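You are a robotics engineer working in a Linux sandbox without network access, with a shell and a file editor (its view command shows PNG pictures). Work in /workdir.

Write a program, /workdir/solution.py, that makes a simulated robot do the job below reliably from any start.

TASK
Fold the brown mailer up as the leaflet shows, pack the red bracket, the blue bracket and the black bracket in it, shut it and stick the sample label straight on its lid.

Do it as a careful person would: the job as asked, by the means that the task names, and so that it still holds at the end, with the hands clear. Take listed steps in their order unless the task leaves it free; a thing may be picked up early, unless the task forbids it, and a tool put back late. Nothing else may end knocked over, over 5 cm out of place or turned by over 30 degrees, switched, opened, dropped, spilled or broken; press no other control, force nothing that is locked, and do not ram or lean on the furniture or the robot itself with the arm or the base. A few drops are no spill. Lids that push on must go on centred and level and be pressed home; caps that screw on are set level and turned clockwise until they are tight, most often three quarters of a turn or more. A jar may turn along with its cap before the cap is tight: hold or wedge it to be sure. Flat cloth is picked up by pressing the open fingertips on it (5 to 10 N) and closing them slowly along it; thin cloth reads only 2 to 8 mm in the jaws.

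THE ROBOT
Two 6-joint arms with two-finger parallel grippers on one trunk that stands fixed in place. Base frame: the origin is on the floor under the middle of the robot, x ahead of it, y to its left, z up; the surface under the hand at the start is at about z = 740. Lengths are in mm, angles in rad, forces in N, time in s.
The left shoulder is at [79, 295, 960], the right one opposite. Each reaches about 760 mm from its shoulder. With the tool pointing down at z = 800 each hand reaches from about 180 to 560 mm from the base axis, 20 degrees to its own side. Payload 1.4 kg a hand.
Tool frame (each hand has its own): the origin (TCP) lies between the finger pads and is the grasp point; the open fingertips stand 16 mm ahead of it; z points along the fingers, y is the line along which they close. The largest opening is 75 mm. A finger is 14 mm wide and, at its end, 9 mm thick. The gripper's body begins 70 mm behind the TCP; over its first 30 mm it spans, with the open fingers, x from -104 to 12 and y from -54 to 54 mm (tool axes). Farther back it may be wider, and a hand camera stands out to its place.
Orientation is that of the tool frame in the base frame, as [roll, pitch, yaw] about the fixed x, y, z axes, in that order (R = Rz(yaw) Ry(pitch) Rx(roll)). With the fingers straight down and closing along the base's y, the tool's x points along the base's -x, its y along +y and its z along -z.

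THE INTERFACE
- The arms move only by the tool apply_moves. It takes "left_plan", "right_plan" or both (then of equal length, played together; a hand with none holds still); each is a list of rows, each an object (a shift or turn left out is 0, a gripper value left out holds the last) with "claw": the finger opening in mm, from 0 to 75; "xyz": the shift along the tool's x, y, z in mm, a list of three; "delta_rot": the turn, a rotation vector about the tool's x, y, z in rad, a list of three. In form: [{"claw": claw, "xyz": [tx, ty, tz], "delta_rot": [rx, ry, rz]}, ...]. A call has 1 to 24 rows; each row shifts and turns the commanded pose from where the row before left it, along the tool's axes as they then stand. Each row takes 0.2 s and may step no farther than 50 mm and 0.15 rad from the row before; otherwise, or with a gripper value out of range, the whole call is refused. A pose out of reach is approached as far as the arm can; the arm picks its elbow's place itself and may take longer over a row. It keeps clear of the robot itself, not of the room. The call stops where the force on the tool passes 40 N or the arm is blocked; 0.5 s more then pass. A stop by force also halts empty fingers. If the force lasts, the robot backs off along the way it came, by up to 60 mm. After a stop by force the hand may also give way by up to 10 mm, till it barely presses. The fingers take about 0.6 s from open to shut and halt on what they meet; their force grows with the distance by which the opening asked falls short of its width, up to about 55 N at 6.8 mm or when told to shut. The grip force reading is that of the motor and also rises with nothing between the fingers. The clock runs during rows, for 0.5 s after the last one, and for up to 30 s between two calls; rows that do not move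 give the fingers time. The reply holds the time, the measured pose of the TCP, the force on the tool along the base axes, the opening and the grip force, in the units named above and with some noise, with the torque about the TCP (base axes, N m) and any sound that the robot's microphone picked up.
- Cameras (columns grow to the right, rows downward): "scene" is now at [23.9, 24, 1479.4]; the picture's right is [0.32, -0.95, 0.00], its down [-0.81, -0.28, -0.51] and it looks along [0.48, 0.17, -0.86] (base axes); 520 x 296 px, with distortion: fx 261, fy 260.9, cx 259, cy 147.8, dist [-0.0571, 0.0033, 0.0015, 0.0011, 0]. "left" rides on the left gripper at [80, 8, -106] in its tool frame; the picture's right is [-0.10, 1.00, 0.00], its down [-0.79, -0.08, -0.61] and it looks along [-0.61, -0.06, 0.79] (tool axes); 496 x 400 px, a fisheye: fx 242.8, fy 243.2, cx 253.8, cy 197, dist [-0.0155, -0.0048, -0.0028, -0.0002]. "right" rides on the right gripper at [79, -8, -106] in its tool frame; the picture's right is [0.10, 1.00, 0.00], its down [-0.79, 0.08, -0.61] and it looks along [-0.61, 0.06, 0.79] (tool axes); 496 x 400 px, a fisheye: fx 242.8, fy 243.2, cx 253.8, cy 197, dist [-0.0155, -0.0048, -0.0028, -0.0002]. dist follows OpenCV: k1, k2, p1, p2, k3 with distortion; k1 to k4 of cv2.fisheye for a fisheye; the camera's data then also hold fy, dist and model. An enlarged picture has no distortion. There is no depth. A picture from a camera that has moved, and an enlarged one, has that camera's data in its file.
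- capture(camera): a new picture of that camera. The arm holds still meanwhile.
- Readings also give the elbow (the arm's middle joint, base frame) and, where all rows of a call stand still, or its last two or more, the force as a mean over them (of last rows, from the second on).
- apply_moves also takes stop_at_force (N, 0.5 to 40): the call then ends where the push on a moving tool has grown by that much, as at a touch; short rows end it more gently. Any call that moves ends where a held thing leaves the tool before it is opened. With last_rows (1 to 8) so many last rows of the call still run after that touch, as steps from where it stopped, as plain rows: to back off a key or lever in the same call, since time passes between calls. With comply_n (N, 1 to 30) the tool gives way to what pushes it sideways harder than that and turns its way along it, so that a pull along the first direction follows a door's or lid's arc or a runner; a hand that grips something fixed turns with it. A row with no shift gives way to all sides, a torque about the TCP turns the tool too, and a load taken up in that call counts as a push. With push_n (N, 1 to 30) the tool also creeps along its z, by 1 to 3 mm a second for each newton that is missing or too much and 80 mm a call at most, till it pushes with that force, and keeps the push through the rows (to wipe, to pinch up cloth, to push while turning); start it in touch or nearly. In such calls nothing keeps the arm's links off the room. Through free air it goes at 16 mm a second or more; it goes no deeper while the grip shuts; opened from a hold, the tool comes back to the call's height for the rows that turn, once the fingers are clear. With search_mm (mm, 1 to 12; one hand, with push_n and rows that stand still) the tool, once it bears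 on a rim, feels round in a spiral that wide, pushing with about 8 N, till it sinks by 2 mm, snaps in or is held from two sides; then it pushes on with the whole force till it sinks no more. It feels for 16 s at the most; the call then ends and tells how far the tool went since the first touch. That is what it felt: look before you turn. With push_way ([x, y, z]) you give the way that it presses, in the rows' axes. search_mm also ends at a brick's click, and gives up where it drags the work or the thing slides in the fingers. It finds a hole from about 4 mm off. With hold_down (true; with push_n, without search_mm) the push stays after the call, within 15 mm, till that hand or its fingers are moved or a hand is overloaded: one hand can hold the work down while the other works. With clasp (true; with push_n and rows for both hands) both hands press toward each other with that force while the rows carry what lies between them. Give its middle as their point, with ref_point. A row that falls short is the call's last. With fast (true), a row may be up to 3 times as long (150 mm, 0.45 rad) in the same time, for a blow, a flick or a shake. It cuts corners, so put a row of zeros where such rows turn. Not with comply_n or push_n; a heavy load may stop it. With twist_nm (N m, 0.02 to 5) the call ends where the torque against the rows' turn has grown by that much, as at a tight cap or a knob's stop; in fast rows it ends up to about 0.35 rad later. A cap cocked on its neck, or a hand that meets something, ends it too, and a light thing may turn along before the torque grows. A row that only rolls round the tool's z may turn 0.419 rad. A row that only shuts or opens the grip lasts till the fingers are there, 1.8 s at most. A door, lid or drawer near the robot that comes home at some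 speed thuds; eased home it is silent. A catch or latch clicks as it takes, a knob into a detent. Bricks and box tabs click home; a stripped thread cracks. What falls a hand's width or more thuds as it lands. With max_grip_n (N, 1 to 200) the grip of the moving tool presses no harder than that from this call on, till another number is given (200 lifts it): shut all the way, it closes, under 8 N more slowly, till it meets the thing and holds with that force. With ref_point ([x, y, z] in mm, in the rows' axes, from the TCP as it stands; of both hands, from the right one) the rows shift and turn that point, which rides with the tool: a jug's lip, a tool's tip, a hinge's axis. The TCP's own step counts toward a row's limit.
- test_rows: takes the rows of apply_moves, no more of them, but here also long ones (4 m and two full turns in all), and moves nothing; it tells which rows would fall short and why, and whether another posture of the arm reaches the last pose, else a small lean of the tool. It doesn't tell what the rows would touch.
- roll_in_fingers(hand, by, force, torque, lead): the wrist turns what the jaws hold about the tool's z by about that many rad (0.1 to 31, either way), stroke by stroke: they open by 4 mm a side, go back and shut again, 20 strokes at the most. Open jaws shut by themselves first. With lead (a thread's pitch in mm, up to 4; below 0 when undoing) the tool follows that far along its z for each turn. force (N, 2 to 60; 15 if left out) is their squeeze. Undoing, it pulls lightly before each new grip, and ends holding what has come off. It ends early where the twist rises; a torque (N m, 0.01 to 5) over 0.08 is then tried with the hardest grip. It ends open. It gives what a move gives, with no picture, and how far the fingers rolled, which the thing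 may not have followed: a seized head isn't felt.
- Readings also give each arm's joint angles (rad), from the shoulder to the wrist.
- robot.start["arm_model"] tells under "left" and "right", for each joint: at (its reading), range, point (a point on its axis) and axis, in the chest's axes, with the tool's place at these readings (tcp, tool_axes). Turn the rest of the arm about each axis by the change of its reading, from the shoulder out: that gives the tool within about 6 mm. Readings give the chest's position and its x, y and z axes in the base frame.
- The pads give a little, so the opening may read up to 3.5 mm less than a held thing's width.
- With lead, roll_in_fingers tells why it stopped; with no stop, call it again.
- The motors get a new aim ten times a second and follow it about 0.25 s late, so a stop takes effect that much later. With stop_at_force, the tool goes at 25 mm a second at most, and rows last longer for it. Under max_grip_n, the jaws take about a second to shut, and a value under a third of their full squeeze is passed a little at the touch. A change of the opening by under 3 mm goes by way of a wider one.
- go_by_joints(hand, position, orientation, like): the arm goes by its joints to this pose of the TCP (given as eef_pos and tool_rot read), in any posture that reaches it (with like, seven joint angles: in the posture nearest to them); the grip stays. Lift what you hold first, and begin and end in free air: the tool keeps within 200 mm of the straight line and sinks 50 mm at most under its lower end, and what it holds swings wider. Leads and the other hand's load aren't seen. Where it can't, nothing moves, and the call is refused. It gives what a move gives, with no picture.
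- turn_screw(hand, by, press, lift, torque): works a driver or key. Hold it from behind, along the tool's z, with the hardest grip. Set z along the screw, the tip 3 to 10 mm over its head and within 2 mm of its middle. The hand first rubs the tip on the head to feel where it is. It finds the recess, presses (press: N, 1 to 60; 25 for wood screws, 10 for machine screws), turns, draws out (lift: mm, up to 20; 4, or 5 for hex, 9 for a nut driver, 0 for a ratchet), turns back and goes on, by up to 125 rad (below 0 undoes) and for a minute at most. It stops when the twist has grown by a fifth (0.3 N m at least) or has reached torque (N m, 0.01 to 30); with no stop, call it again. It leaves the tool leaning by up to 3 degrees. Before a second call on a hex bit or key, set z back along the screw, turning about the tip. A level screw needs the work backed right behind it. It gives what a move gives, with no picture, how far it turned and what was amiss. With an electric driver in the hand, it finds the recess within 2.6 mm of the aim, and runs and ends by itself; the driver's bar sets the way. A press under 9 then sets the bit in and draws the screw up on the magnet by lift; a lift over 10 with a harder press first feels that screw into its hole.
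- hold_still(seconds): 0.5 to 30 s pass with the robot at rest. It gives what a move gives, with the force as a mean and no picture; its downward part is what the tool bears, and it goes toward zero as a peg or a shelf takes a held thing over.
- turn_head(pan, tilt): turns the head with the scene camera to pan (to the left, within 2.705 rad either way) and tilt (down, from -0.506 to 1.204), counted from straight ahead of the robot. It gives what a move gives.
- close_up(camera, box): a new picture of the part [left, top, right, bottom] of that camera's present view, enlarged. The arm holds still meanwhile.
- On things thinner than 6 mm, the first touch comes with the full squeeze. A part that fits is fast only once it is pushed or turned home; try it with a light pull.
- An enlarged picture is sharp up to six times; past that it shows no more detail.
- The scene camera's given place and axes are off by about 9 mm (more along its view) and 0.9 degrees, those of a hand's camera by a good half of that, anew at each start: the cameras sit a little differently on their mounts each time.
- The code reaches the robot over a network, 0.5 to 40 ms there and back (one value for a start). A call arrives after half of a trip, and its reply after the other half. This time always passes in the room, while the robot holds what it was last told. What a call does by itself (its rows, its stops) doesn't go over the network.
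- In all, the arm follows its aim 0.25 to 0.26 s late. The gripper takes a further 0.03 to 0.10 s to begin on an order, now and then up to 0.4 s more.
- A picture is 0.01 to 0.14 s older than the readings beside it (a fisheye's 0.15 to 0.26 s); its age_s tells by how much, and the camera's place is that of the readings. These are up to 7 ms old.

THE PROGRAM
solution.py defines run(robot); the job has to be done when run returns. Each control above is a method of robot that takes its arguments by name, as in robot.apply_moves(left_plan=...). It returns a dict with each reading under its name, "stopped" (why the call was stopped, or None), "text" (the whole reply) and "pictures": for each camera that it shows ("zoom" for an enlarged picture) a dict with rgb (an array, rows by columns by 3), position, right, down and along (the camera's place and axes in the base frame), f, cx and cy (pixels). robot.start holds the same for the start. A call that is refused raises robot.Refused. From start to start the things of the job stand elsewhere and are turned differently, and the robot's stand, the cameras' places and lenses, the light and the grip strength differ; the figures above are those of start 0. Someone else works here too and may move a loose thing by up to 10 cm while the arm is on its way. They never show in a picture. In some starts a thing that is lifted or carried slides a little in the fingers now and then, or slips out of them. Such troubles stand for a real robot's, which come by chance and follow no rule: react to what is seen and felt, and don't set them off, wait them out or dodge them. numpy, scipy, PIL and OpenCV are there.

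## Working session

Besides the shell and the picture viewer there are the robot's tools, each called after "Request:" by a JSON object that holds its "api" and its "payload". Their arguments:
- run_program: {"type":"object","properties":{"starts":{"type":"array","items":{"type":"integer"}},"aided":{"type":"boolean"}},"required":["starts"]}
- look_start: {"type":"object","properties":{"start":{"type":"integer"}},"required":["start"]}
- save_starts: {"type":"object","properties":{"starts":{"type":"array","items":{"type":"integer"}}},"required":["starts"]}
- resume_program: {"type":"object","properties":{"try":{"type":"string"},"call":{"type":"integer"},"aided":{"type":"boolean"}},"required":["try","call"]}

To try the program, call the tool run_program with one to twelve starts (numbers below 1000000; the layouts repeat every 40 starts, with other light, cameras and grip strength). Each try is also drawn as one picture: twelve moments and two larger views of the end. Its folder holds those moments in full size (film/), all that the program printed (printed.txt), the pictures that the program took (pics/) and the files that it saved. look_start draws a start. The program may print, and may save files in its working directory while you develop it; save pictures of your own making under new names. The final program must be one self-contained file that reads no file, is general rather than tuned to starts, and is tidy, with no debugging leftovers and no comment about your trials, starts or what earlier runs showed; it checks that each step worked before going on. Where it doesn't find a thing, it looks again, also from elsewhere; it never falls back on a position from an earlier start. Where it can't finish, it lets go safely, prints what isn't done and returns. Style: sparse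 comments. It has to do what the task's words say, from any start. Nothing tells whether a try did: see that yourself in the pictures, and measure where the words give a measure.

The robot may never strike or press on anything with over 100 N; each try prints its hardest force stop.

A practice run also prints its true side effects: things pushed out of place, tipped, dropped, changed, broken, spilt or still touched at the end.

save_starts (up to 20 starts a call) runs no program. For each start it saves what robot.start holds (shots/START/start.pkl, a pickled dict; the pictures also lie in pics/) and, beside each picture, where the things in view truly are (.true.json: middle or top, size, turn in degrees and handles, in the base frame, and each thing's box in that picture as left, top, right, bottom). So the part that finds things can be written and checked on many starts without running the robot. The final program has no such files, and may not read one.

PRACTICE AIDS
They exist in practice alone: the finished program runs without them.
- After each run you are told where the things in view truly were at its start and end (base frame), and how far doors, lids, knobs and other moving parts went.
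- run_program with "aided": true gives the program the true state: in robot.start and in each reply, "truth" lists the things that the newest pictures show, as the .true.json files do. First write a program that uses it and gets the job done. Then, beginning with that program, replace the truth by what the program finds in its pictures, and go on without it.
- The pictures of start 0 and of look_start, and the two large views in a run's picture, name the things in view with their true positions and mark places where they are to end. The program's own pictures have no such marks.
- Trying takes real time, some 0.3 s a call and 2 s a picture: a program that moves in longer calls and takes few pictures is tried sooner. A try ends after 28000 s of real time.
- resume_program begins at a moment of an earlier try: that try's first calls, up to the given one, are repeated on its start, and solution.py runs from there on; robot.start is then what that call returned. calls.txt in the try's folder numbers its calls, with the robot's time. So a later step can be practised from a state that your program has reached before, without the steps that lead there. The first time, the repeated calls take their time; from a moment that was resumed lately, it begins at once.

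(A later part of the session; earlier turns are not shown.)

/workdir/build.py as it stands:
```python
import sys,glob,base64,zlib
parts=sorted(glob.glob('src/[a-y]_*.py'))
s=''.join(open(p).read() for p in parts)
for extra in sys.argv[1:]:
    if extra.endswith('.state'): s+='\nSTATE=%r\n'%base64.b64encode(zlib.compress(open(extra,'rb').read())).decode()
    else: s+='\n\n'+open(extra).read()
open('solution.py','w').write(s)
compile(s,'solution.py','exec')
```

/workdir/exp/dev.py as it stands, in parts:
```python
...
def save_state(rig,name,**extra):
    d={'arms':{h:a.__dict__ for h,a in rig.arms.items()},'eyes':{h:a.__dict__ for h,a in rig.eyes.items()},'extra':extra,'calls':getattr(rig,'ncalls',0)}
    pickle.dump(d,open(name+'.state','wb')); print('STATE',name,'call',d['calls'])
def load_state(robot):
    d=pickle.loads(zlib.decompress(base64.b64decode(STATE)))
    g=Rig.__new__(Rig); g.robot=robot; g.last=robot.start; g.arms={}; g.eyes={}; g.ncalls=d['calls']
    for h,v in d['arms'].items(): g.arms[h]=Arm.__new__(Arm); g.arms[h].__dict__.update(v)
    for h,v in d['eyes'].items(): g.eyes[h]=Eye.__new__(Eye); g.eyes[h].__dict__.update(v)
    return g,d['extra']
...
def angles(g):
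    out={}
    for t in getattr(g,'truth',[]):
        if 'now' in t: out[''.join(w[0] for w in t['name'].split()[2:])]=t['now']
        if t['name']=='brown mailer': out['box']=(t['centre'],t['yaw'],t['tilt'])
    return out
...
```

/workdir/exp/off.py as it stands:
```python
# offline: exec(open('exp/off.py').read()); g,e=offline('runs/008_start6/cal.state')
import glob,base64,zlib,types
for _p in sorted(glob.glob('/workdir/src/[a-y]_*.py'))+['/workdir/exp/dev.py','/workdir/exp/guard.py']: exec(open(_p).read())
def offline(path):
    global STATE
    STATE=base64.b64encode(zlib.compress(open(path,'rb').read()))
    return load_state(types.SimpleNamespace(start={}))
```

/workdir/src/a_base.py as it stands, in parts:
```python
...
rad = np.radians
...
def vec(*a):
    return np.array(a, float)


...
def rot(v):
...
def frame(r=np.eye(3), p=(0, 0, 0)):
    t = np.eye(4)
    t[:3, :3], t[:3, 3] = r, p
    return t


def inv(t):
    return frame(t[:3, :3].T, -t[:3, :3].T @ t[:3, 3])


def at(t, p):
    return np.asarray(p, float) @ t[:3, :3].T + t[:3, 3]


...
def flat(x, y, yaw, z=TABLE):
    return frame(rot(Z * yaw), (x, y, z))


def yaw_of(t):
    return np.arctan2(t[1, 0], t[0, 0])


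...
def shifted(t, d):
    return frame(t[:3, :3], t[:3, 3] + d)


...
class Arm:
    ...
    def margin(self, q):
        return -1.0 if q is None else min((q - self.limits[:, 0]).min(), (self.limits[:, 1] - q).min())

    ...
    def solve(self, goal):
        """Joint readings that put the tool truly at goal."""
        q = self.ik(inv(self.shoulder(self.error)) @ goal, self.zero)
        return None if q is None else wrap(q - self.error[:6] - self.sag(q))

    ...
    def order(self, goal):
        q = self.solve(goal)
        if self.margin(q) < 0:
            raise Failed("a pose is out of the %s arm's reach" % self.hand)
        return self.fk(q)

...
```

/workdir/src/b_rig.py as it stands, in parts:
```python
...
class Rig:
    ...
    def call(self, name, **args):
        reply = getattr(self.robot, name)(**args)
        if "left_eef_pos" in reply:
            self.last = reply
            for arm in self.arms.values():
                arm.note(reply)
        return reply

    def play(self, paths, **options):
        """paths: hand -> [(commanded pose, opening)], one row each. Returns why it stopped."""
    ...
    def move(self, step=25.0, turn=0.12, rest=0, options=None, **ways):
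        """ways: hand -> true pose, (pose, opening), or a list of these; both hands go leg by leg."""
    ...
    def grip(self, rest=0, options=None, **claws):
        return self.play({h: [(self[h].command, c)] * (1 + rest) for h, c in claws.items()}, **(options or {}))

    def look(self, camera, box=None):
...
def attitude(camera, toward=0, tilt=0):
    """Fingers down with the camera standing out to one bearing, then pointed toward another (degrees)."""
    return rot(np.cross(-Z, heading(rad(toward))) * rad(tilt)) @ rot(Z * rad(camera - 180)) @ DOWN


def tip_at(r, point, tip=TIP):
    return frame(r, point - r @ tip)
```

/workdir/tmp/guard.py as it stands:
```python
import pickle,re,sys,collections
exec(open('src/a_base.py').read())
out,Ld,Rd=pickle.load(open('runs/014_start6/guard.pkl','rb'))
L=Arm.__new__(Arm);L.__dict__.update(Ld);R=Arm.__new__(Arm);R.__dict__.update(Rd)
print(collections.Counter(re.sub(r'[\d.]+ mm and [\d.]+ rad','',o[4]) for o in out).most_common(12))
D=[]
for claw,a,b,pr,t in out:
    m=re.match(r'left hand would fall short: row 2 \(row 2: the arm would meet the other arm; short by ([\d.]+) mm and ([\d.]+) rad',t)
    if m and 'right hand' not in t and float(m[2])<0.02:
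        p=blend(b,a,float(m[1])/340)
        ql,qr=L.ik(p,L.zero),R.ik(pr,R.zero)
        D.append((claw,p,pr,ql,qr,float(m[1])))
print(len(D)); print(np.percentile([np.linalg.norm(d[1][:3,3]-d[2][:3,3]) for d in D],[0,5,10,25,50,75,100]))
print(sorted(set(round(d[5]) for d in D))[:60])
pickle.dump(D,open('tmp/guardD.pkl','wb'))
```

```bash
cd /workdir; cat > exp/e10.py <<'E'
def run(robot):
    g,e=load_state(robot); B=e['box']; yb=np.degrees(yaw_of(B))
    H=B@frame(rot(Z*np.pi),(-90.2,-80,0))   # x outward from hinge
    R0=attitude(yb-90); L=51.8
    sgn=-np.sign((H[:3,:3].T@R0[:,1])[0])   # tool y sign toward A
    def P(psi,press,w,D):
        R=rot(H[:3,1]*-rad(psi))@R0
        return tip_at(R,at(H,(-D,0,3-press)),vec(1,sgn*(w/2+9),16))
    def st(tag):
        A=g['left']; T=inv(H)@A.pose
        print(tag,'A',at(T,(1,sgn*A.width/2,16))[::2],'B',at(T,(1,-sgn*A.width/2,16))[::2],A.width,g.last['left_grip_force'],A.force[2],end='')
        g.look('left'); a=angles(g); print('  ',a.get('lfe'),a['box'][0][:2] if 'box' in a else ''); return a.get('lfe')
    def go(way):
        return g.play({'left':[(g['left'].order(p),c) for p,c in way]})
    phi0=0
    for stage in range(3):
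        D=20
        edge=lambda p: vec(D+L*np.cos(p)+1.5*np.sin(p),L*np.sin(p)-1.5*np.cos(p)-1.5)
        e0=edge(rad(phi0)); w0=e0[0]-9; s=e0[1] if stage else 0
        wo=min(75,w0+11)
        g.move(left=[(P(-2,-80,wo,D+7),wo),P(-2,-10,wo,D+7)]); g.move(step=4,left=P(-2,25,wo,D+7),rest=1)
        g.grip(left=w0+2); st('down'); g.grip(left=0,rest=2,options=dict(max_grip_n=4)); st('shut')
        way=[]; nxt=8
        for p in np.arange(phi0+2,130,2):
            e1=edge(rad(p)); w=np.sqrt(e1@e1-s*s); psi=np.degrees(np.arctan2(e1[1],e1[0])-np.arctan2(s,w))
            if psi>40: break
            way.append((P(psi,25+psi/4,w-9,D),0))
            if psi>nxt:
                go(way+way[-1:]); way=[]; st('%d %.0f %.1f'%(p,psi,w-9)); nxt+=8
        if way: go(way+way[-1:]); st(p)
        g.grip(left=75,rest=2,options=dict(max_grip_n=200)); 
        g.move(left=P(10,-70,74,D)); phi0=st('free')
        save_state(g,'a%d'%stage,box=B)
E
python3 build.py exp/dev.py runs/008_start6/cal.state exp/e10.py
```

```text
(no output)
```

Request:
{"api": "resume_program", "payload": {"try": "008_start6", "call": 60, "aided": true}}

```text
start 6: the program ran to its end; ended at 135 s after 57 calls; force stops 0; side effects: none; picture: runs/028_start6/film.png
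truly, at the start (base frame, mm): brown mailer middle [451.0, 53.0, 741.0], turned -86.0 degrees; red bracket middle [473.0, -246.0, 758.0], turned -1.0 degrees; brown mailer inside top [455.0, 53.0, 743.0], turned -86.0 degrees; blue bracket middle [364.0, -201.0, 758.0], turned 106.0 degrees; black bracket middle [401.0, -269.0, 758.0], turned -48.0 degrees; sample label middle [614.0, -165.0, 815.0], turned -74.0 degrees; brown mailer front wall middle [367.0, 46.0, 741.0], turned to 0.0 degrees (shut 90.0, open 0.0); brown mailer right front ear middle [376.0, -68.0, 741.0], turned to -0.0 degrees (shut 90.0, open 0.0); brown mailer right inner wall middle [466.0, -134.0, 741.0], turned to 0.0 degrees (shut 90.0, open 0.0); brown mailer left front ear middle [359.0, 161.0, 741.0], turned to -0.0 degrees (shut 90.0, open 0.0); pallet bracket middle [420.0, -373.0, 762.0], turned -93.0 degrees; brown mailer right wall top middle [463.0, -102.0, 741.0], turned to 0.0 degrees (shut 90.0, open 0.0); brown mailer right outer wall middle [461.0, -70.0, 741.0], turned to -0.0 degrees (shut 90.0, open 0.0); pallet bracket middle [420.0, -427.0, 762.0], turned -90.0 degrees; brown mailer left outer wall middle [442.0, 175.0, 741.0], turned to -0.0 degrees (shut 90.0, open 0.0); pallet bracket middle [520.0, -373.0, 762.0], turned -88.0 degrees
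truly, at the end (base frame, mm): brown mailer middle [446.0, 64.0, 742.0], turned -86.0 degrees; red bracket middle [473.0, -246.0, 758.0], turned -1.0 degrees; brown mailer inside top [450.0, 65.0, 743.0], turned -86.0 degrees; blue bracket middle [364.0, -201.0, 758.0], turned 106.0 degrees; black bracket middle [401.0, -269.0, 758.0], turned -48.0 degrees; sample label middle [614.0, -165.0, 815.0], turned -74.0 degrees; brown mailer left front ear middle [355.0, 174.0, 743.0], turned to 2.6 degrees (shut 90.0, open 0.0); brown mailer left outer wall middle [439.0, 187.0, 742.0], turned to 0.0 degrees (shut 90.0, open 0.0); brown mailer left wall top middle [437.0, 219.0, 742.0], turned to -0.0 degrees (shut 90.0, open 0.0); brown mailer front wall middle [361.0, 59.0, 741.0], turned to 0.0 degrees (shut 90.0, open 0.0); brown mailer left inner wall middle [435.0, 251.0, 742.0], turned to -0.0 degrees (shut 90.0, open 0.0); brown mailer left back ear middle [523.0, 184.0, 742.0], turned to 0.1 degrees (shut 90.0, open 0.0); brown mailer back wall middle [532.0, 70.0, 742.0], turned to -0.0 degrees (shut 90.0, open 0.0); brown mailer right front ear middle [370.0, -55.0, 742.0], turned to 0.0 degrees (shut 90.0, open 0.0); brown mailer right outer wall middle [454.0, -58.0, 742.0], turned to 0.0 degrees (shut 90.0, open 0.0); brown mailer left lid wing middle [610.0, 178.0, 742.0], turned to 0.0 degrees (shut 90.0, open 0.0)
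truly, parts that move: brown mailer front wall turns from 90 (shut) to 0 (open) degrees: 0 at the start, 0 to 0.1 on the way, 0 at the end; brown mailer right front ear turns from 90 (shut) to 0 (open) degrees: -0 at the start, -0 to -0 on the way, 0 at the end; brown mailer right inner wall turns from 90 (shut) to 0 (open) degrees: 0 at the start, 0 to 0 on the way, 0 at the end; brown mailer left front ear turns from 90 (shut) to 0 (open) degrees: -0 at the start, -0.2 to 13 on the way, 2.6 at the end; brown mailer right wall top turns from 90 (shut) to 0 (open) degrees: 0 at the start, 0 to 0 on the way, 0 at the end; brown mailer right outer wall turns from 90 (shut) to 0 (open) degrees: -0 at the start, -0 to 0.2 on the way, 0 at the end; brown mailer left outer wall turns from 90 (shut) to 0 (open) degrees: -0 at the start, -0 to 0.2 on the way, 0 at the end; brown mailer left inner wall turns from 90 (shut) to 0 (open) degrees: 0 at the start, 0 to 0 on the way, -0 at the end
down A [-14.74   1.76] B [51.32 -0.58] 66.1 6.8 13.6   0.4 [452.0, 53.0]
shut A [-13.95   1.75] B [51.71 -0.57] 65.7 5.9 15.3   0.3 [452.0, 53.0]
16 9 62.1 A [-14.78   2.6 ] B [50.1  11.56] 65.5 2.5 11.3   13.0 [452.0, 53.0]
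26 16 61.1 A [-9.54  3.44] B [38.09 16.54] 49.4 0.1 10.2   2.2 [452.0, 54.0]
38 25 59.3 A [1.9  5.13] B [14.93 11.02] 14.3 0.0 10.3   2.2 [451.0, 60.0]
48 33 57.4 A [7.17 6.64] B [7.17 6.64] 0.0 6.4 6.3   2.2 [450.0, 64.0]
58 A [7.24 7.61] B [7.24 7.61] 0.0 6.8 7.6   2.2 [450.0, 64.0]
free A [-9.49 72.38] B [64.25 86.11] 75.0 0.0 -3.0   2.2 [448.0, 60.0]
STATE a0 call 79
down A [-10.34   2.67] B [54.85  1.57] 65.2 0.0 15.7   -0.1 [448.0, 59.0]
shut A [-3.74  2.32] B [52.96  1.94] 56.7 3.0 15.4   -0.1 [448.0, 59.0]
14 9 62.2 A [0.58 2.48] B [30.16  6.15] 29.8 0.1 11.4   2.1 [448.0, 60.0]
26 17 61.1 A [7.97 3.85] B [7.97 3.85] 0.0 6.1 8.5   2.1 [448.0, 65.0]
36 25 59.6 A [8.39 5.1 ] B [8.39 5.1 ] 0.0 6.4 10.2   2.1 [448.0, 65.0]
46 32 57.7 A [7.81 6.69] B [7.81 6.69] 0.0 6.2 6.2   2.1 [448.0, 65.0]
56.2 A [6.78 7.34] B [6.78 7.34] 0.0 6.5 5.5   2.1 [448.0, 65.0]
free A [-11.47  72.73] B [62.15 86.48] 74.9 0.0 -0.7   2.1 [447.0, 62.0]
STATE a1 call 98
down A [-11.03   3.3 ] B [53.96  2.19] 65.0 0.1 15.0   -0.2 [447.0, 61.0]
shut A [-3.8   2.27] B [52.5   1.95] 56.3 4.2 16.5   -0.1 [448.0, 61.0]
14 9 62.3 A [0.22 2.74] B [29.09  6.35] 29.1 0.0 12.5   2.0 [448.0, 62.0]
26 17 61.1 A [8.35 3.15] B [8.35 3.15] 0.0 20.1 8.9   2.6 [448.0, 67.0]
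36 25 59.6 A [8.33 4.96] B [8.33 4.96] 0.0 20.1 7.5   2.6 [448.0, 67.0]
46 32 57.8 A [7.81 6.73] B [7.81 6.73] 0.0 19.7 5.7   2.6 [448.0, 67.0]
56.1 A [6.97 7.37] B [6.97 7.37] 0.0 19.3 5.7   2.6 [448.0, 67.0]
free A [-11.53  71.96] B [61.93 85.52] 74.7 0.0 0.4   2.6 [446.0, 64.0]
STATE a2 call 117
```

```bash
cd /workdir; cat > exp/e11.py <<'E'
def run(robot):
    g,e=load_state(robot); B=shifted(e['box'],vec(2,-5.5,0)); yb=np.degrees(yaw_of(B))
    g.look('left'); print(angles(g))
    H=B@frame(rot(Z*np.pi),(-90.2,-80,0))   # x outward from hinge
    R0=attitude(yb-90); L=51.8
    sgn=-np.sign((H[:3,:3].T@R0[:,1])[0])   # tool y sign toward hinge
    def RR(tilt): return rot(H[:3,1]*rad(tilt))@R0     # tilt>0: fingers point toward the hinge
    def P(tilt,x,z,w):   # lower finger's inner tip edge at x,z
        return tip_at(RR(tilt),at(H,(x,0,z)),vec(1,-sgn*w/2,16))
    for t in (35,40,45,50): print(t,g['left'].margin(g['left'].solve(P(t,50,7,14))),end=' ')
    print(H[:3,:3].T@RR(45)[:,2])
    def st(tag):
        A=g['left']; T=inv(H)@A.pose
        print(tag,'lo',at(T,(1,-sgn*A.width/2,16))[::2],A.width,g.last['left_grip_force'],H[:3,:3].T@A.force,end='')
        g.look('left'); a=angles(g); print('  ',a.get('lfe'),a.get('fw'),a.get('box')); return a.get('lfe')
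    t=45;w=14
    g.move(left=[(P(t,75,60,w),w),P(t,62,15,w)]); g.move(step=4,left=P(t,60,3,w),rest=1); st('down')
    g.move(step=2,left=P(t,44,4,w),rest=1); st('in')
    g.move(step=2,left=P(t,40,14,w),rest=1); st('up')
    g.grip(left=0,rest=1); st('shut')
    def G(phi,depth,press=0):
        return shifted(tip_at(RR(90-phi),at(H,vec(0,0,1.5)+(L-depth)*vec(np.cos(rad(phi)),0,np.sin(rad(phi)))),vec(1,0,16)),-press*Z)
    g.move(step=3,left=G(45,7),rest=1); st('45')
    for phi in (60,90):
        g.move(step=3,turn=0.06,left=[G(p,7,3) for p in (phi-10,phi)],rest=1); st(phi)
    save_state(g,'g90',box=B)
    g.grip(left=30,rest=2); st('open')
    g.grip(left=75,rest=2); st('open')
    g.move(left=shifted(g['left'].aim,60*Z)); st('free')
E
python3 build.py exp/dev.py runs/027_start6/a0.state exp/e11.py
```

```text
(no output)
```

Request:
{"api": "resume_program", "payload": {"try": "027_start6", "call": 79, "aided": true}}

```text
start 6: the program ran to its end; ended at 103 s after 22 calls; force stops 0; side effects: none; picture: runs/029_start6/film.png
truly, at the start (base frame, mm): brown mailer middle [451.0, 53.0, 741.0], turned -86.0 degrees; red bracket middle [473.0, -246.0, 758.0], turned -1.0 degrees; brown mailer inside top [455.0, 53.0, 743.0], turned -86.0 degrees; blue bracket middle [364.0, -201.0, 758.0], turned 106.0 degrees; black bracket middle [401.0, -269.0, 758.0], turned -48.0 degrees; sample label middle [614.0, -165.0, 815.0], turned -74.0 degrees; brown mailer front wall middle [367.0, 46.0, 741.0], turned to 0.0 degrees (shut 90.0, open 0.0); brown mailer right front ear middle [376.0, -68.0, 741.0], turned to -0.0 degrees (shut 90.0, open 0.0); brown mailer right inner wall middle [466.0, -134.0, 741.0], turned to 0.0 degrees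 (shut 90.0, open 0.0); brown mailer left front ear middle [359.0, 161.0, 741.0], turned to -0.0 degrees (shut 90.0, open 0.0); pallet bracket middle [420.0, -373.0, 762.0], turned -93.0 degrees; brown mailer right wall top middle [463.0, -102.0, 741.0], turned to 0.0 degrees (shut 90.0, open 0.0); brown mailer right outer wall middle [461.0, -70.0, 741.0], turned to -0.0 degrees (shut 90.0, open 0.0); pallet bracket middle [420.0, -427.0, 762.0], turned -90.0 degrees; brown mailer left outer wall middle [442.0, 175.0, 741.0], turned to -0.0 degrees (shut 90.0, open 0.0); pallet bracket middle [520.0, -373.0, 762.0], turned -88.0 degrees
truly, at the end (base frame, mm): brown mailer middle [452.0, 31.0, 742.0], turned -84.0 degrees; red bracket middle [473.0, -246.0, 758.0], turned -1.0 degrees; brown mailer inside top [456.0, 32.0, 743.0], turned -84.0 degrees; blue bracket middle [364.0, -201.0, 758.0], turned 106.0 degrees; black bracket middle [401.0, -269.0, 758.0], turned -48.0 degrees; sample label middle [614.0, -165.0, 815.0], turned -74.0 degrees; brown mailer left front ear middle [356.0, 130.0, 758.0], turned to 40.3 degrees (shut 90.0, open 0.0); brown mailer left outer wall middle [438.0, 153.0, 742.0], turned to 0.1 degrees (shut 90.0, open 0.0); brown mailer left wall top middle [435.0, 185.0, 742.0], turned to -0.0 degrees (shut 90.0, open 0.0); brown mailer left inner wall middle [431.0, 217.0, 742.0], turned to -0.0 degrees (shut 90.0, open 0.0); brown mailer front wall middle [368.0, 22.0, 742.0], turned to -0.7 degrees (shut 90.0, open 0.0); brown mailer left back ear middle [523.0, 155.0, 742.0], turned to 0.0 degrees (shut 90.0, open 0.0); brown mailer back wall middle [537.0, 41.0, 742.0], turned to 0.1 degrees (shut 90.0, open 0.0); brown mailer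 right front ear middle [382.0, -92.0, 742.0], turned to 0.2 degrees (shut 90.0, open 0.0); brown mailer right outer wall middle [466.0, -90.0, 742.0], turned to 0.0 degrees (shut 90.0, open 0.0); brown mailer left lid wing middle [610.0, 153.0, 742.0], turned to 0.1 degrees (shut 90.0, open 0.0)
truly, parts that move: brown mailer front wall turns from 90 (shut) to 0 (open) degrees: 0 at the start, -2 to 0 on the way, -0.7 at the end; brown mailer right front ear turns from 90 (shut) to 0 (open) degrees: -0 at the start, -0 to 0.2 on the way, 0.2 at the end; brown mailer right inner wall turns from 90 (shut) to 0 (open) degrees: 0 at the start, 0 to 0 on the way, 0 at the end; brown mailer left front ear turns from 90 (shut) to 0 (open) degrees: -0 at the start, -0 to 84 on the way, 40.3 at the end; brown mailer right wall top turns from 90 (shut) to 0 (open) degrees: 0 at the start, 0 to 0 on the way, 0 at the end; brown mailer right outer wall turns from 90 (shut) to 0 (open) degrees: -0 at the start, -0 to 0.4 on the way, 0 at the end; brown mailer left outer wall turns from 90 (shut) to 0 (open) degrees: -0 at the start, -0 to 0.4 on the way, 0.1 at the end; brown mailer left inner wall turns from 90 (shut) to 0 (open) degrees: 0 at the start, 0 to 0 on the way, -0 at the end
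{'box': ([453.0, 47.0, 742.0], -85.0, 0), 'lfe': 10.5, 'low': 0.3, 'lwt': -0.0, 'liw': -0.0, 'fw': 0.0, 'lbe': 0.0, 'bw': -0.0, 'rfe': 0.1, 'llw': 0.0, 'row': 0.2}
35 0.8927341724392504 40 0.8033804347611717 45 0.7144703610968568 50 0.6262678109520285 [-0.71  0.   -0.71]
down lo [61.43  6.87] 14.4 0.0 [1.63 1.68 3.9 ]   10.5 0.0 ([453.0, 47.0, 742.0], -85.0, 0)
in lo [49.02  7.32] 14.5 0.1 [ 3.08 -1.64  2.4 ]   10.5 0.0 ([453.0, 47.0, 742.0], -85.0, 0)
up lo [40.86 10.54] 14.5 0.3 [ 1.49 -1.52 -1.1 ]   13.8 0.0 ([453.0, 43.0, 742.0], -84.0, 0)
shut lo [33.96 18.32] 2.6 54.4 [ 1.38 -0.31 -0.5 ]   21.6 -0.0 ([453.0, 38.0, 742.0], -83.0, 0)
45 lo [29.37 33.84] 1.4 53.4 [-0.06 -2.1  -2.1 ]   39.0 -0.5 ([453.0, 41.0, 742.0], -84.0, 0)
60 lo [20.19 41.48] 1.3 54.0 [ 0.97 -3.08  0.7 ]   53.7 -1.1 ([453.0, 40.0, 742.0], -84.0, 0)
90 lo [-3.47 50.59] 1.3 53.6 [0.46 2.07 5.7 ]   84.0 -2.0 ([452.0, 38.0, 743.0], -85.0, 0)
STATE g90 call 95
open lo [10.93 50.7 ] 29.5 0.0 [0.94 1.83 2.9 ]   40.3 -0.7 ([452.0, 31.0, 742.0], -84.0, 0)
open lo [36.59 44.03] 74.5 0.1 [0.01 1.4  0.7 ]   40.3 -0.7 ([452.0, 31.0, 742.0], -84.0, 0)
free lo [37.65 99.31] 74.5 0.1 [-3.37 -4.76 -2.  ]   40.3 -0.7 ([452.0, 31.0, 742.0], -84.0, 0)
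```

```bash
cd /workdir; cat > exp/e12.py <<'E'
def run(robot):
    g,e=load_state(robot); B0=e['box']; 
    def now():
        g.look('left'); c,y,_=angles(g)['box']
        return flat(c[0]+2,c[1]+1,rad(y+0.4))@frame(rot(Z*np.pi),(-90.2,-80,0))
    H=now(); yb=np.degrees(yaw_of(B0))
    R0=attitude(yb-90); L=51.8
    def RR(tilt): return rot(H[:3,1]*rad(tilt))@R0     # tilt>0: fingers point toward the hinge
    def st(tag):
        A=g['left']; T=inv(H)@A.pose
        print(tag,'tip',at(T,(1,0,16))[::2],A.width,g.last['left_grip_force'],H[:3,:3].T@A.force,end='')
        g.look('left'); a=angles(g); print('  ',a.get('lfe'),a.get('fw'),a.get('box')); return a.get('lfe')
    def G(phi,depth,press=0,tilt=None):
        return shifted(tip_at(RR(90-phi if tilt is None else tilt),at(H,vec(0,0,1.5)+(L-depth)*vec(np.cos(rad(phi)),0,np.sin(rad(phi)))),vec(1,0,16)),-press*Z)
    st('start'); g.call('hold_still',seconds=30); st('held')
    g.grip(left=12,rest=1); g.move(step=5,left=shifted(g['left'].aim,30*Z)); p=st('free')
    for top in (90,90,130):
        H=now()
        g.move(left=[(G(p,-25,0,45),20)]); g.move(step=4,left=G(p,20,0,45),rest=1); g.grip(left=0,rest=1); st('shut')
        g.move(step=3,turn=0.06,left=[G(q,20,3) for q in np.arange(50,top+1,10)],rest=1); st(top)
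        g.grip(left=12,rest=1); g.move(step=5,left=G(top,-25)); p=st('free')
        g.move(left=shifted(g['left'].aim,40*Z))
    save_state(g,'s130',box=B0)
    g.call('hold_still',seconds=30); st('later')
E
python3 build.py exp/dev.py runs/029_start6/g90.state exp/e12.py
```

```text
(no output)
```

Request:
{"api": "resume_program", "payload": {"try": "029_start6", "call": 95, "aided": true}}

```text
start 6: the program crashed; ended at 169 s after 34 calls; force stops 0; side effects: sample box left front ear is still touched; picture: runs/030_start6/film.png
truly, at the start (base frame, mm): brown mailer middle [451.0, 53.0, 741.0], turned -86.0 degrees; red bracket middle [473.0, -246.0, 758.0], turned -1.0 degrees; brown mailer inside top [455.0, 53.0, 743.0], turned -86.0 degrees; blue bracket middle [364.0, -201.0, 758.0], turned 106.0 degrees; black bracket middle [401.0, -269.0, 758.0], turned -48.0 degrees; sample label middle [614.0, -165.0, 815.0], turned -74.0 degrees; brown mailer front wall middle [367.0, 46.0, 741.0], turned to 0.0 degrees (shut 90.0, open 0.0); brown mailer right front ear middle [376.0, -68.0, 741.0], turned to -0.0 degrees (shut 90.0, open 0.0); brown mailer right inner wall middle [466.0, -134.0, 741.0], turned to 0.0 degrees (shut 90.0, open 0.0); brown mailer left front ear middle [359.0, 161.0, 741.0], turned to -0.0 degrees (shut 90.0, open 0.0); pallet bracket middle [420.0, -373.0, 762.0], turned -93.0 degrees; brown mailer right wall top middle [463.0, -102.0, 741.0], turned to 0.0 degrees (shut 90.0, open 0.0); brown mailer right outer wall middle [461.0, -70.0, 741.0], turned to -0.0 degrees (shut 90.0, open 0.0); pallet bracket middle [420.0, -427.0, 762.0], turned -90.0 degrees; brown mailer left outer wall middle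 [442.0, 175.0, 741.0], turned to -0.0 degrees (shut 90.0, open 0.0); pallet bracket middle [520.0, -373.0, 762.0], turned -88.0 degrees
truly, at the end (base frame, mm): brown mailer middle [458.0, -4.0, 744.0], turned -76.0 degrees; red bracket middle [479.0, -266.0, 758.0], turned -1.0 degrees; brown mailer inside top [462.0, -3.0, 745.0], turned -76.0 degrees; blue bracket middle [364.0, -201.0, 758.0], turned 106.0 degrees; black bracket middle [401.0, -269.0, 758.0], turned -48.0 degrees; sample label middle [614.0, -165.0, 815.0], turned -74.0 degrees; brown mailer left front ear middle [350.0, 80.0, 761.0], turned to 45.7 degrees (shut 90.0, open 0.0); brown mailer left outer wall middle [429.0, 115.0, 744.0], turned to -0.0 degrees (shut 90.0, open 0.0); brown mailer left wall top middle [421.0, 146.0, 744.0], turned to -0.0 degrees (shut 90.0, open 0.0); brown mailer left inner wall middle [413.0, 177.0, 744.0], turned to -0.0 degrees (shut 90.0, open 0.0); brown mailer front wall middle [375.0, -24.0, 743.0], turned to -3.2 degrees (shut 90.0, open 0.0); brown mailer left back ear middle [512.0, 127.0, 743.0], turned to 0.0 degrees (shut 90.0, open 0.0); brown mailer back wall middle [541.0, 16.0, 743.0], turned to -0.1 degrees (shut 90.0, open 0.0); brown mailer right front ear middle [404.0, -136.0, 743.0], turned to 0.4 degrees (shut 90.0, open 0.0); brown mailer left lid wing middle [599.0, 137.0, 742.0], turned to 0.1 degrees (shut 90.0, open 0.0); brown mailer right outer wall middle [487.0, -123.0, 744.0], turned to 0.3 degrees (shut 90.0, open 0.0)
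truly, parts that move: brown mailer front wall turns from 90 (shut) to 0 (open) degrees: 0 at the start, -3.2 to 0 on the way, -3.2 at the end; brown mailer right front ear turns from 90 (shut) to 0 (open) degrees: -0 at the start, -0 to 0.4 on the way, 0.4 at the end; brown mailer right inner wall turns from 90 (shut) to 0 (open) degrees: 0 at the start, 0 to 0 on the way, 0 at the end; brown mailer left front ear turns from 90 (shut) to 0 (open) degrees: -0 at the start, -0 to 89.7 on the way, 45.7 at the end; brown mailer right wall top turns from 90 (shut) to 0 (open) degrees: 0 at the start, 0 to 0 on the way, 0 at the end; brown mailer right outer wall turns from 90 (shut) to 0 (open) degrees: -0 at the start, -0.4 to 0.3 on the way, 0.3 at the end; brown mailer left outer wall turns from 90 (shut) to 0 (open) degrees: -0 at the start, -0 to 0.3 on the way, -0 at the end; brown mailer left wall top turns from 90 (shut) to 0 (open) degrees: -0 at the start, -0 to -0 on the way, -0 at the end
start tip [ 6.6 50.6] 1.3 54.2 [0.5  2.06 5.7 ]   84.0 -2.0 ([452.0, 38.0, 743.0], -85.0, 0)
held tip [ 5.35 51.14] 1.5 54.1 [-0.04  0.61  3.  ]   85.0 -1.6 ([452.0, 38.0, 742.0], -85.0, 0)
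free tip [ 9.19 70.37] 11.7 0.0 [ 1.64  3.56 -1.7 ]   49.1 -0.6 ([453.0, 29.0, 742.0], -83.0, 0)
shut tip [21.39 27.23] 1.8 53.8 [1.03 0.17 0.4 ]   44.9 -2.7 ([451.0, 25.0, 743.0], -84.0, 0)
90 tip [-2.49 35.33] 1.8 54.3 [1.14 1.77 3.1 ]   88.5 -0.1 ([450.0, 22.0, 742.0], -85.0, 0)
free tip [-0.64 74.82] 11.4 0.1 [-1.36 -1.94 -1.5 ]   49.7 0.0 ([453.0, 8.0, 742.0], -80.0, 0)
shut tip [22.95 25.85] 1.7 53.7 [0.41 1.14 1.  ]   45.7 -1.9 ([453.0, 8.0, 743.0], -80.0, 0)
90 tip [ 2.26 34.58] 1.7 53.7 [1.49 1.46 2.4 ]   89.7 -0.5 ([454.0, 10.0, 742.0], -81.0, 0)
free tip [ 1.01 73.18] 11.6 0.1 [-0.05 -0.8  -1.7 ]   50.3 -0.0 ([456.0, -4.0, 742.0], -76.0, 0)
shut tip [22.02 26.32] 2.5 54.1 [ 0.33 -1.12  1.5 ]   45.7 -3.2 ([458.0, -4.0, 744.0], -76.0, 0)
Traceback (most recent call last):
  File "solution.py", line 708, in run
    g.move(step=3,turn=0.06,left=[G(q,20,3) for q in np.arange(50,top+1,10)],rest=1); st(top)
    ~~~~~~^^^^^^^^^^^^^^^^^^^^^^^^^^^^^^^^^^^^^^^^^^^^^^^^^^^^^^^^^^^^^^^^^^^^^^^^^^
  File "solution.py", line 305, in move
    paths[hand] += [(self[hand].order(blend(a, b, s)), ca + s * (cb - ca))
                     ~~~~~~~~~~~~~~~~^^^^^^^^^^^^^^^^
  File "solution.py", line 179, in order
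    raise Failed("a pose is out of the %s arm's reach" % self.hand)
<run_path>.Failed: a pose is out of the left arm's reach
```

```bash
cd /workdir; cat > exp/e13.py <<'E'
def run(robot):
    g,e=load_state(robot); B0=e['box']; 
    g.look('left'); c,y,_=angles(g)['box']; B=flat(c[0]+2,c[1]+1,rad(y+0.4))
    H=B@frame(rot(Z*np.pi),(-90.2,-80,0)); yb=np.degrees(yaw_of(B0))
    Rr=attitude(-30,50,30); pr=at(B,(70,90,0))
    g.move(right=[(tip_at(Rr,pr+120*Z),0),tip_at(Rr,pr+20*Z)]); g.move(step=5,right=tip_at(Rr,pr-18*Z),rest=1)
    R0=attitude(yb-90); L=51.8
    def st(tag):
        A=g['left']; T=inv(H)@A.pose
        print(tag,'tip',at(T,(1,0,16))[::2],A.width,g.last['left_grip_force'],H[:3,:3].T@A.force,end='')
        g.look('left'); a=angles(g); print('  ',a.get('lfe'),a.get('fw'),a.get('box')); return a.get('lfe')
    def P(x,z): return tip_at(R0,at(H,(x,0,z)))
    g.grip(left=12,rest=1); g.move(step=5,left=P(0,80)); st('free')
    def sweep(goal,hold):
        g.move(left=[(P(70,80),0),P(62,12)]); g.move(step=4,left=[P(45,25),P(25,35),P(5,35)],rest=1); st('90')
        for x,z in goal:
            g.move(step=4,left=P(x,z),rest=1); st((x,z))
        if hold: g.call('hold_still',seconds=hold); st('held')
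        g.move(step=8,left=[P(x+15,z+30),P(30,70),P(30,90)]); st('free')
        g.call('hold_still',seconds=20); st('later')
    sweep([(-10,30),(-20,25)],0)
    sweep([(-10,30),(-20,25),(-28,15),(-30,6),(-30,-4)],0)
    save_state(g,'s180',box=B)
E
python3 build.py exp/dev.py runs/029_start6/g90.state exp/e13.py
cat > /tmp/r.py <<'E'
exec(open('/workdir/exp/off.py').read()); g,e=offline('/workdir/runs/008_start6/cal.state')
A=g['left']; A.error[:]=0
for r in (250,300,350,400,450,500,550,600):
    row=[]
    for az in range(0,181,30):
        best=[]
        for cam in (az+90,az-90):
            ok=[t for t in range(0,76,5) if (q:=A.solve(tip_at(attitude(cam,az,t),vec(60+r,300,750)))) is not None and A.margin(q)>0.04 and q[2]<2.45]
            best.append('%2d-%2d'%(min(ok),max(ok)) if ok else '  -  ')
        row.append('/'.join(best))
    print(r,' | '.join(row))
print(np.degrees(A.limits))
E
python3 /tmp/r.py
```

```text
250  0- 0/ 0- 0 |  0- 5/  -   |  0-75/  -   |  0-75/70-75 |  0-60/45-65 |  0-50/ 5-50 |  0-45/ 0-45
300  0-10/ 0-10 |  0-20/ 0- 5 |  0-75/  -   |  0-70/75-75 |  0-50/50-60 |  0-40/ 0-45 |  0-40/ 0-40
350  0-20/ 0-20 |  0-40/ 0-10 |  0-75/  -   |  0-65/75-75 |  0-40/  -   |  0-30/ 0-35 |  0-30/ 0-30
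400  0-35/ 0-35 |  0-75/ 0- 5 |  0-75/  -   |  0-60/  -   |  0-30/  -   |  0-25/ 0-30 |  0-25/ 0-25
450  0-55/ 0-55 |  0-75/ 0-50 |  0-75/  -   |  0-45/  -   |  0-15/  -   |  0-15/ 0-20 |  0-15/ 0-15
500  0-70/ 0-70 |  0-75/ 0-75 |  5-75/  -   |   -  /  -   |   -  /  -   |  0- 0/ 0-10 |  0- 5/ 0- 5
550  5-75/ 5-75 | 15-75/45-75 | 35-75/  -   |   -  /  -   |   -  /  -   |   -  /  -   |   -  /  -  
600 20-75/20-75 | 25-75/45-75 |   -  /  -   |   -  /  -   |   -  /  -   |   -  /  -   |   -  /  -  
[[-148.  173.]
 [ -88.  118.]
 [   2.  175.]
 [ -88.   88.]
 [   2.  178.]
 [-118.  118.]]
```

Request:
{"api": "resume_program", "payload": {"try": "029_start6", "call": 95, "aided": true}}

```text
start 6: the program ran to its end; ended at 182 s after 35 calls; force stops 0; side effects: sample box back is still touched; picture: runs/031_start6/film.png
truly, at the start (base frame, mm): brown mailer middle [451.0, 53.0, 741.0], turned -86.0 degrees; red bracket middle [473.0, -246.0, 758.0], turned -1.0 degrees; brown mailer inside top [455.0, 53.0, 743.0], turned -86.0 degrees; blue bracket middle [364.0, -201.0, 758.0], turned 106.0 degrees; black bracket middle [401.0, -269.0, 758.0], turned -48.0 degrees; sample label middle [614.0, -165.0, 815.0], turned -74.0 degrees; brown mailer front wall middle [367.0, 46.0, 741.0], turned to 0.0 degrees (shut 90.0, open 0.0); brown mailer right front ear middle [376.0, -68.0, 741.0], turned to -0.0 degrees (shut 90.0, open 0.0); brown mailer right inner wall middle [466.0, -134.0, 741.0], turned to 0.0 degrees (shut 90.0, open 0.0); brown mailer left front ear middle [359.0, 161.0, 741.0], turned to -0.0 degrees (shut 90.0, open 0.0); pallet bracket middle [420.0, -373.0, 762.0], turned -93.0 degrees; brown mailer right wall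 top middle [463.0, -102.0, 741.0], turned to 0.0 degrees (shut 90.0, open 0.0); brown mailer right outer wall middle [461.0, -70.0, 741.0], turned to -0.0 degrees (shut 90.0, open 0.0); pallet bracket middle [420.0, -427.0, 762.0], turned -90.0 degrees; brown mailer left outer wall middle [442.0, 175.0, 741.0], turned to -0.0 degrees (shut 90.0, open 0.0); pallet bracket middle [520.0, -373.0, 762.0], turned -88.0 degrees
truly, at the end (base frame, mm): brown mailer middle [456.0, 34.0, 742.0], turned -78.0 degrees; red bracket middle [473.0, -246.0, 758.0], turned -1.0 degrees; brown mailer inside top [460.0, 34.0, 743.0], turned -78.0 degrees; blue bracket middle [364.0, -201.0, 758.0], turned 106.0 degrees; black bracket middle [401.0, -269.0, 758.0], turned -48.0 degrees; sample label middle [614.0, -165.0, 815.0], turned -74.0 degrees; brown mailer right back ear middle [562.0, -62.0, 742.0], turned to 0.1 degrees (shut 90.0, open 0.0); brown mailer back wall middle [540.0, 51.0, 741.0], turned to -0.0 degrees (shut 90.0, open 0.0); brown mailer left front ear middle [356.0, 103.0, 766.0], turned to 92.8 degrees (shut 90.0, open 0.0); brown mailer right lid wing middle [644.0, -33.0, 742.0], turned to 0.1 degrees (shut 90.0, open 0.0); brown mailer right outer wall middle [481.0, -86.0, 742.0], turned to 0.0 degrees (shut 90.0, open 0.0); brown mailer lid middle [622.0, 68.0, 741.0], turned to 0.0 degrees (shut 90.0, open 0.0); brown mailer right wall top middle [488.0, -118.0, 742.0], turned to -0.0 degrees (shut 90.0, open 0.0); brown mailer left outer wall middle [431.0, 154.0, 742.0], turned to 0.1 degrees (shut 90.0, open 0.0); brown mailer left wall top middle [425.0, 185.0, 742.0], turned to -0.0 degrees (shut 90.0, open 0.0); brown mailer left inner wall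 middle [418.0, 216.0, 742.0], turned to -0.0 degrees (shut 90.0, open 0.0)
truly, parts that move: brown mailer front wall turns from 90 (shut) to 0 (open) degrees: 0 at the start, -2.1 to 0 on the way, 0 at the end; brown mailer right front ear turns from 90 (shut) to 0 (open) degrees: -0 at the start, -0 to 0.2 on the way, 0.2 at the end; brown mailer right inner wall turns from 90 (shut) to 0 (open) degrees: 0 at the start, 0 to 0 on the way, 0 at the end; brown mailer left front ear turns from 90 (shut) to 0 (open) degrees: -0 at the start, -0 to 172 on the way, 92.8 at the end; brown mailer right wall top turns from 90 (shut) to 0 (open) degrees: 0 at the start, 0 to 0 on the way, -0 at the end; brown mailer right outer wall turns from 90 (shut) to 0 (open) degrees: -0 at the start, -0 to 0.1 on the way, 0 at the end; brown mailer left outer wall turns from 90 (shut) to 0 (open) degrees: -0 at the start, -0 to 0.2 on the way, 0.1 at the end; brown mailer left wall top turns from 90 (shut) to 0 (open) degrees: -0 at the start, -0 to -0 on the way, -0 at the end
free tip [-0.41 76.79] 11.8 0.1 [ 1.05  0.5  -0.9 ]   48.4 -0.5 ([456.0, 38.0, 742.0], -81.0, 0)
90 tip [ 6.38 36.99] 0.2 37.9 [ 2.04  1.41 -0.7 ]   88.4 -0.4 ([457.0, 38.0, 742.0], -81.0, 0)
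(-10, 30) tip [-7.33 33.48] 0.2 38.6 [1.8  2.04 1.5 ]   104.6 -0.0 ([457.0, 37.0, 742.0], -80.0, 0)
(-20, 25) tip [-17.38  28.65] 0.2 38.1 [2.47 1.68 1.2 ]   123.4 -0.0 ([457.0, 36.0, 741.0], -80.0, 0)
free tip [29.17 86.24] 0.2 38.3 [-0.45  0.54 -1.5 ]   62.8 None ([455.0, 34.0, 742.0], -79.0, 0)
later tip [29.37 86.58] 0.2 38.2 [ 0.45 -0.54 -1.9 ]   62.8 None ([456.0, 34.0, 742.0], -78.0, 0)
90 tip [ 5.64 36.06] 0.2 38.4 [1.16 2.7  0.4 ]   81.2 None ([456.0, 34.0, 742.0], -78.0, 0)
(-10, 30) tip [-7.87 30.98] 0.2 38.6 [2.19 1.9  0.4 ]   98.6 -0.0 ([456.0, 34.0, 742.0], -78.0, 0)
(-20, 25) tip [-17.1   28.05] 0.2 38.1 [1.55 1.56 0.8 ]   116.7 -0.0 ([456.0, 34.0, 741.0], -78.0, 0)
(-28, 15) tip [-26.3   20.54] 0.2 38.3 [1.32 0.18 1.8 ]   140.1 -0.0 ([456.0, 34.0, 741.0], -78.0, 0)
(-30, 6) tip [-30.71  10.6 ] 0.2 38.5 [1.26 1.59 2.4 ]   162.7 -0.0 ([456.0, 34.0, 741.0], -78.0, 0)
(-30, -4) tip [-31.96   5.82] 0.2 38.5 [1.29 1.99 3.3 ]   172.0 0.0 ([456.0, 34.0, 741.0], -78.0, 0)
free tip [28.86 85.97] 0.2 39.0 [-0.05  0.51 -1.5 ]   92.8 None ([456.0, 34.0, 742.0], -78.0, 0)
later tip [28.76 86.43] 0.2 38.4 [ 0.59 -0.16 -0.6 ]   92.8 None ([456.0, 34.0, 742.0], -78.0, 0)
STATE s180 call 130
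```

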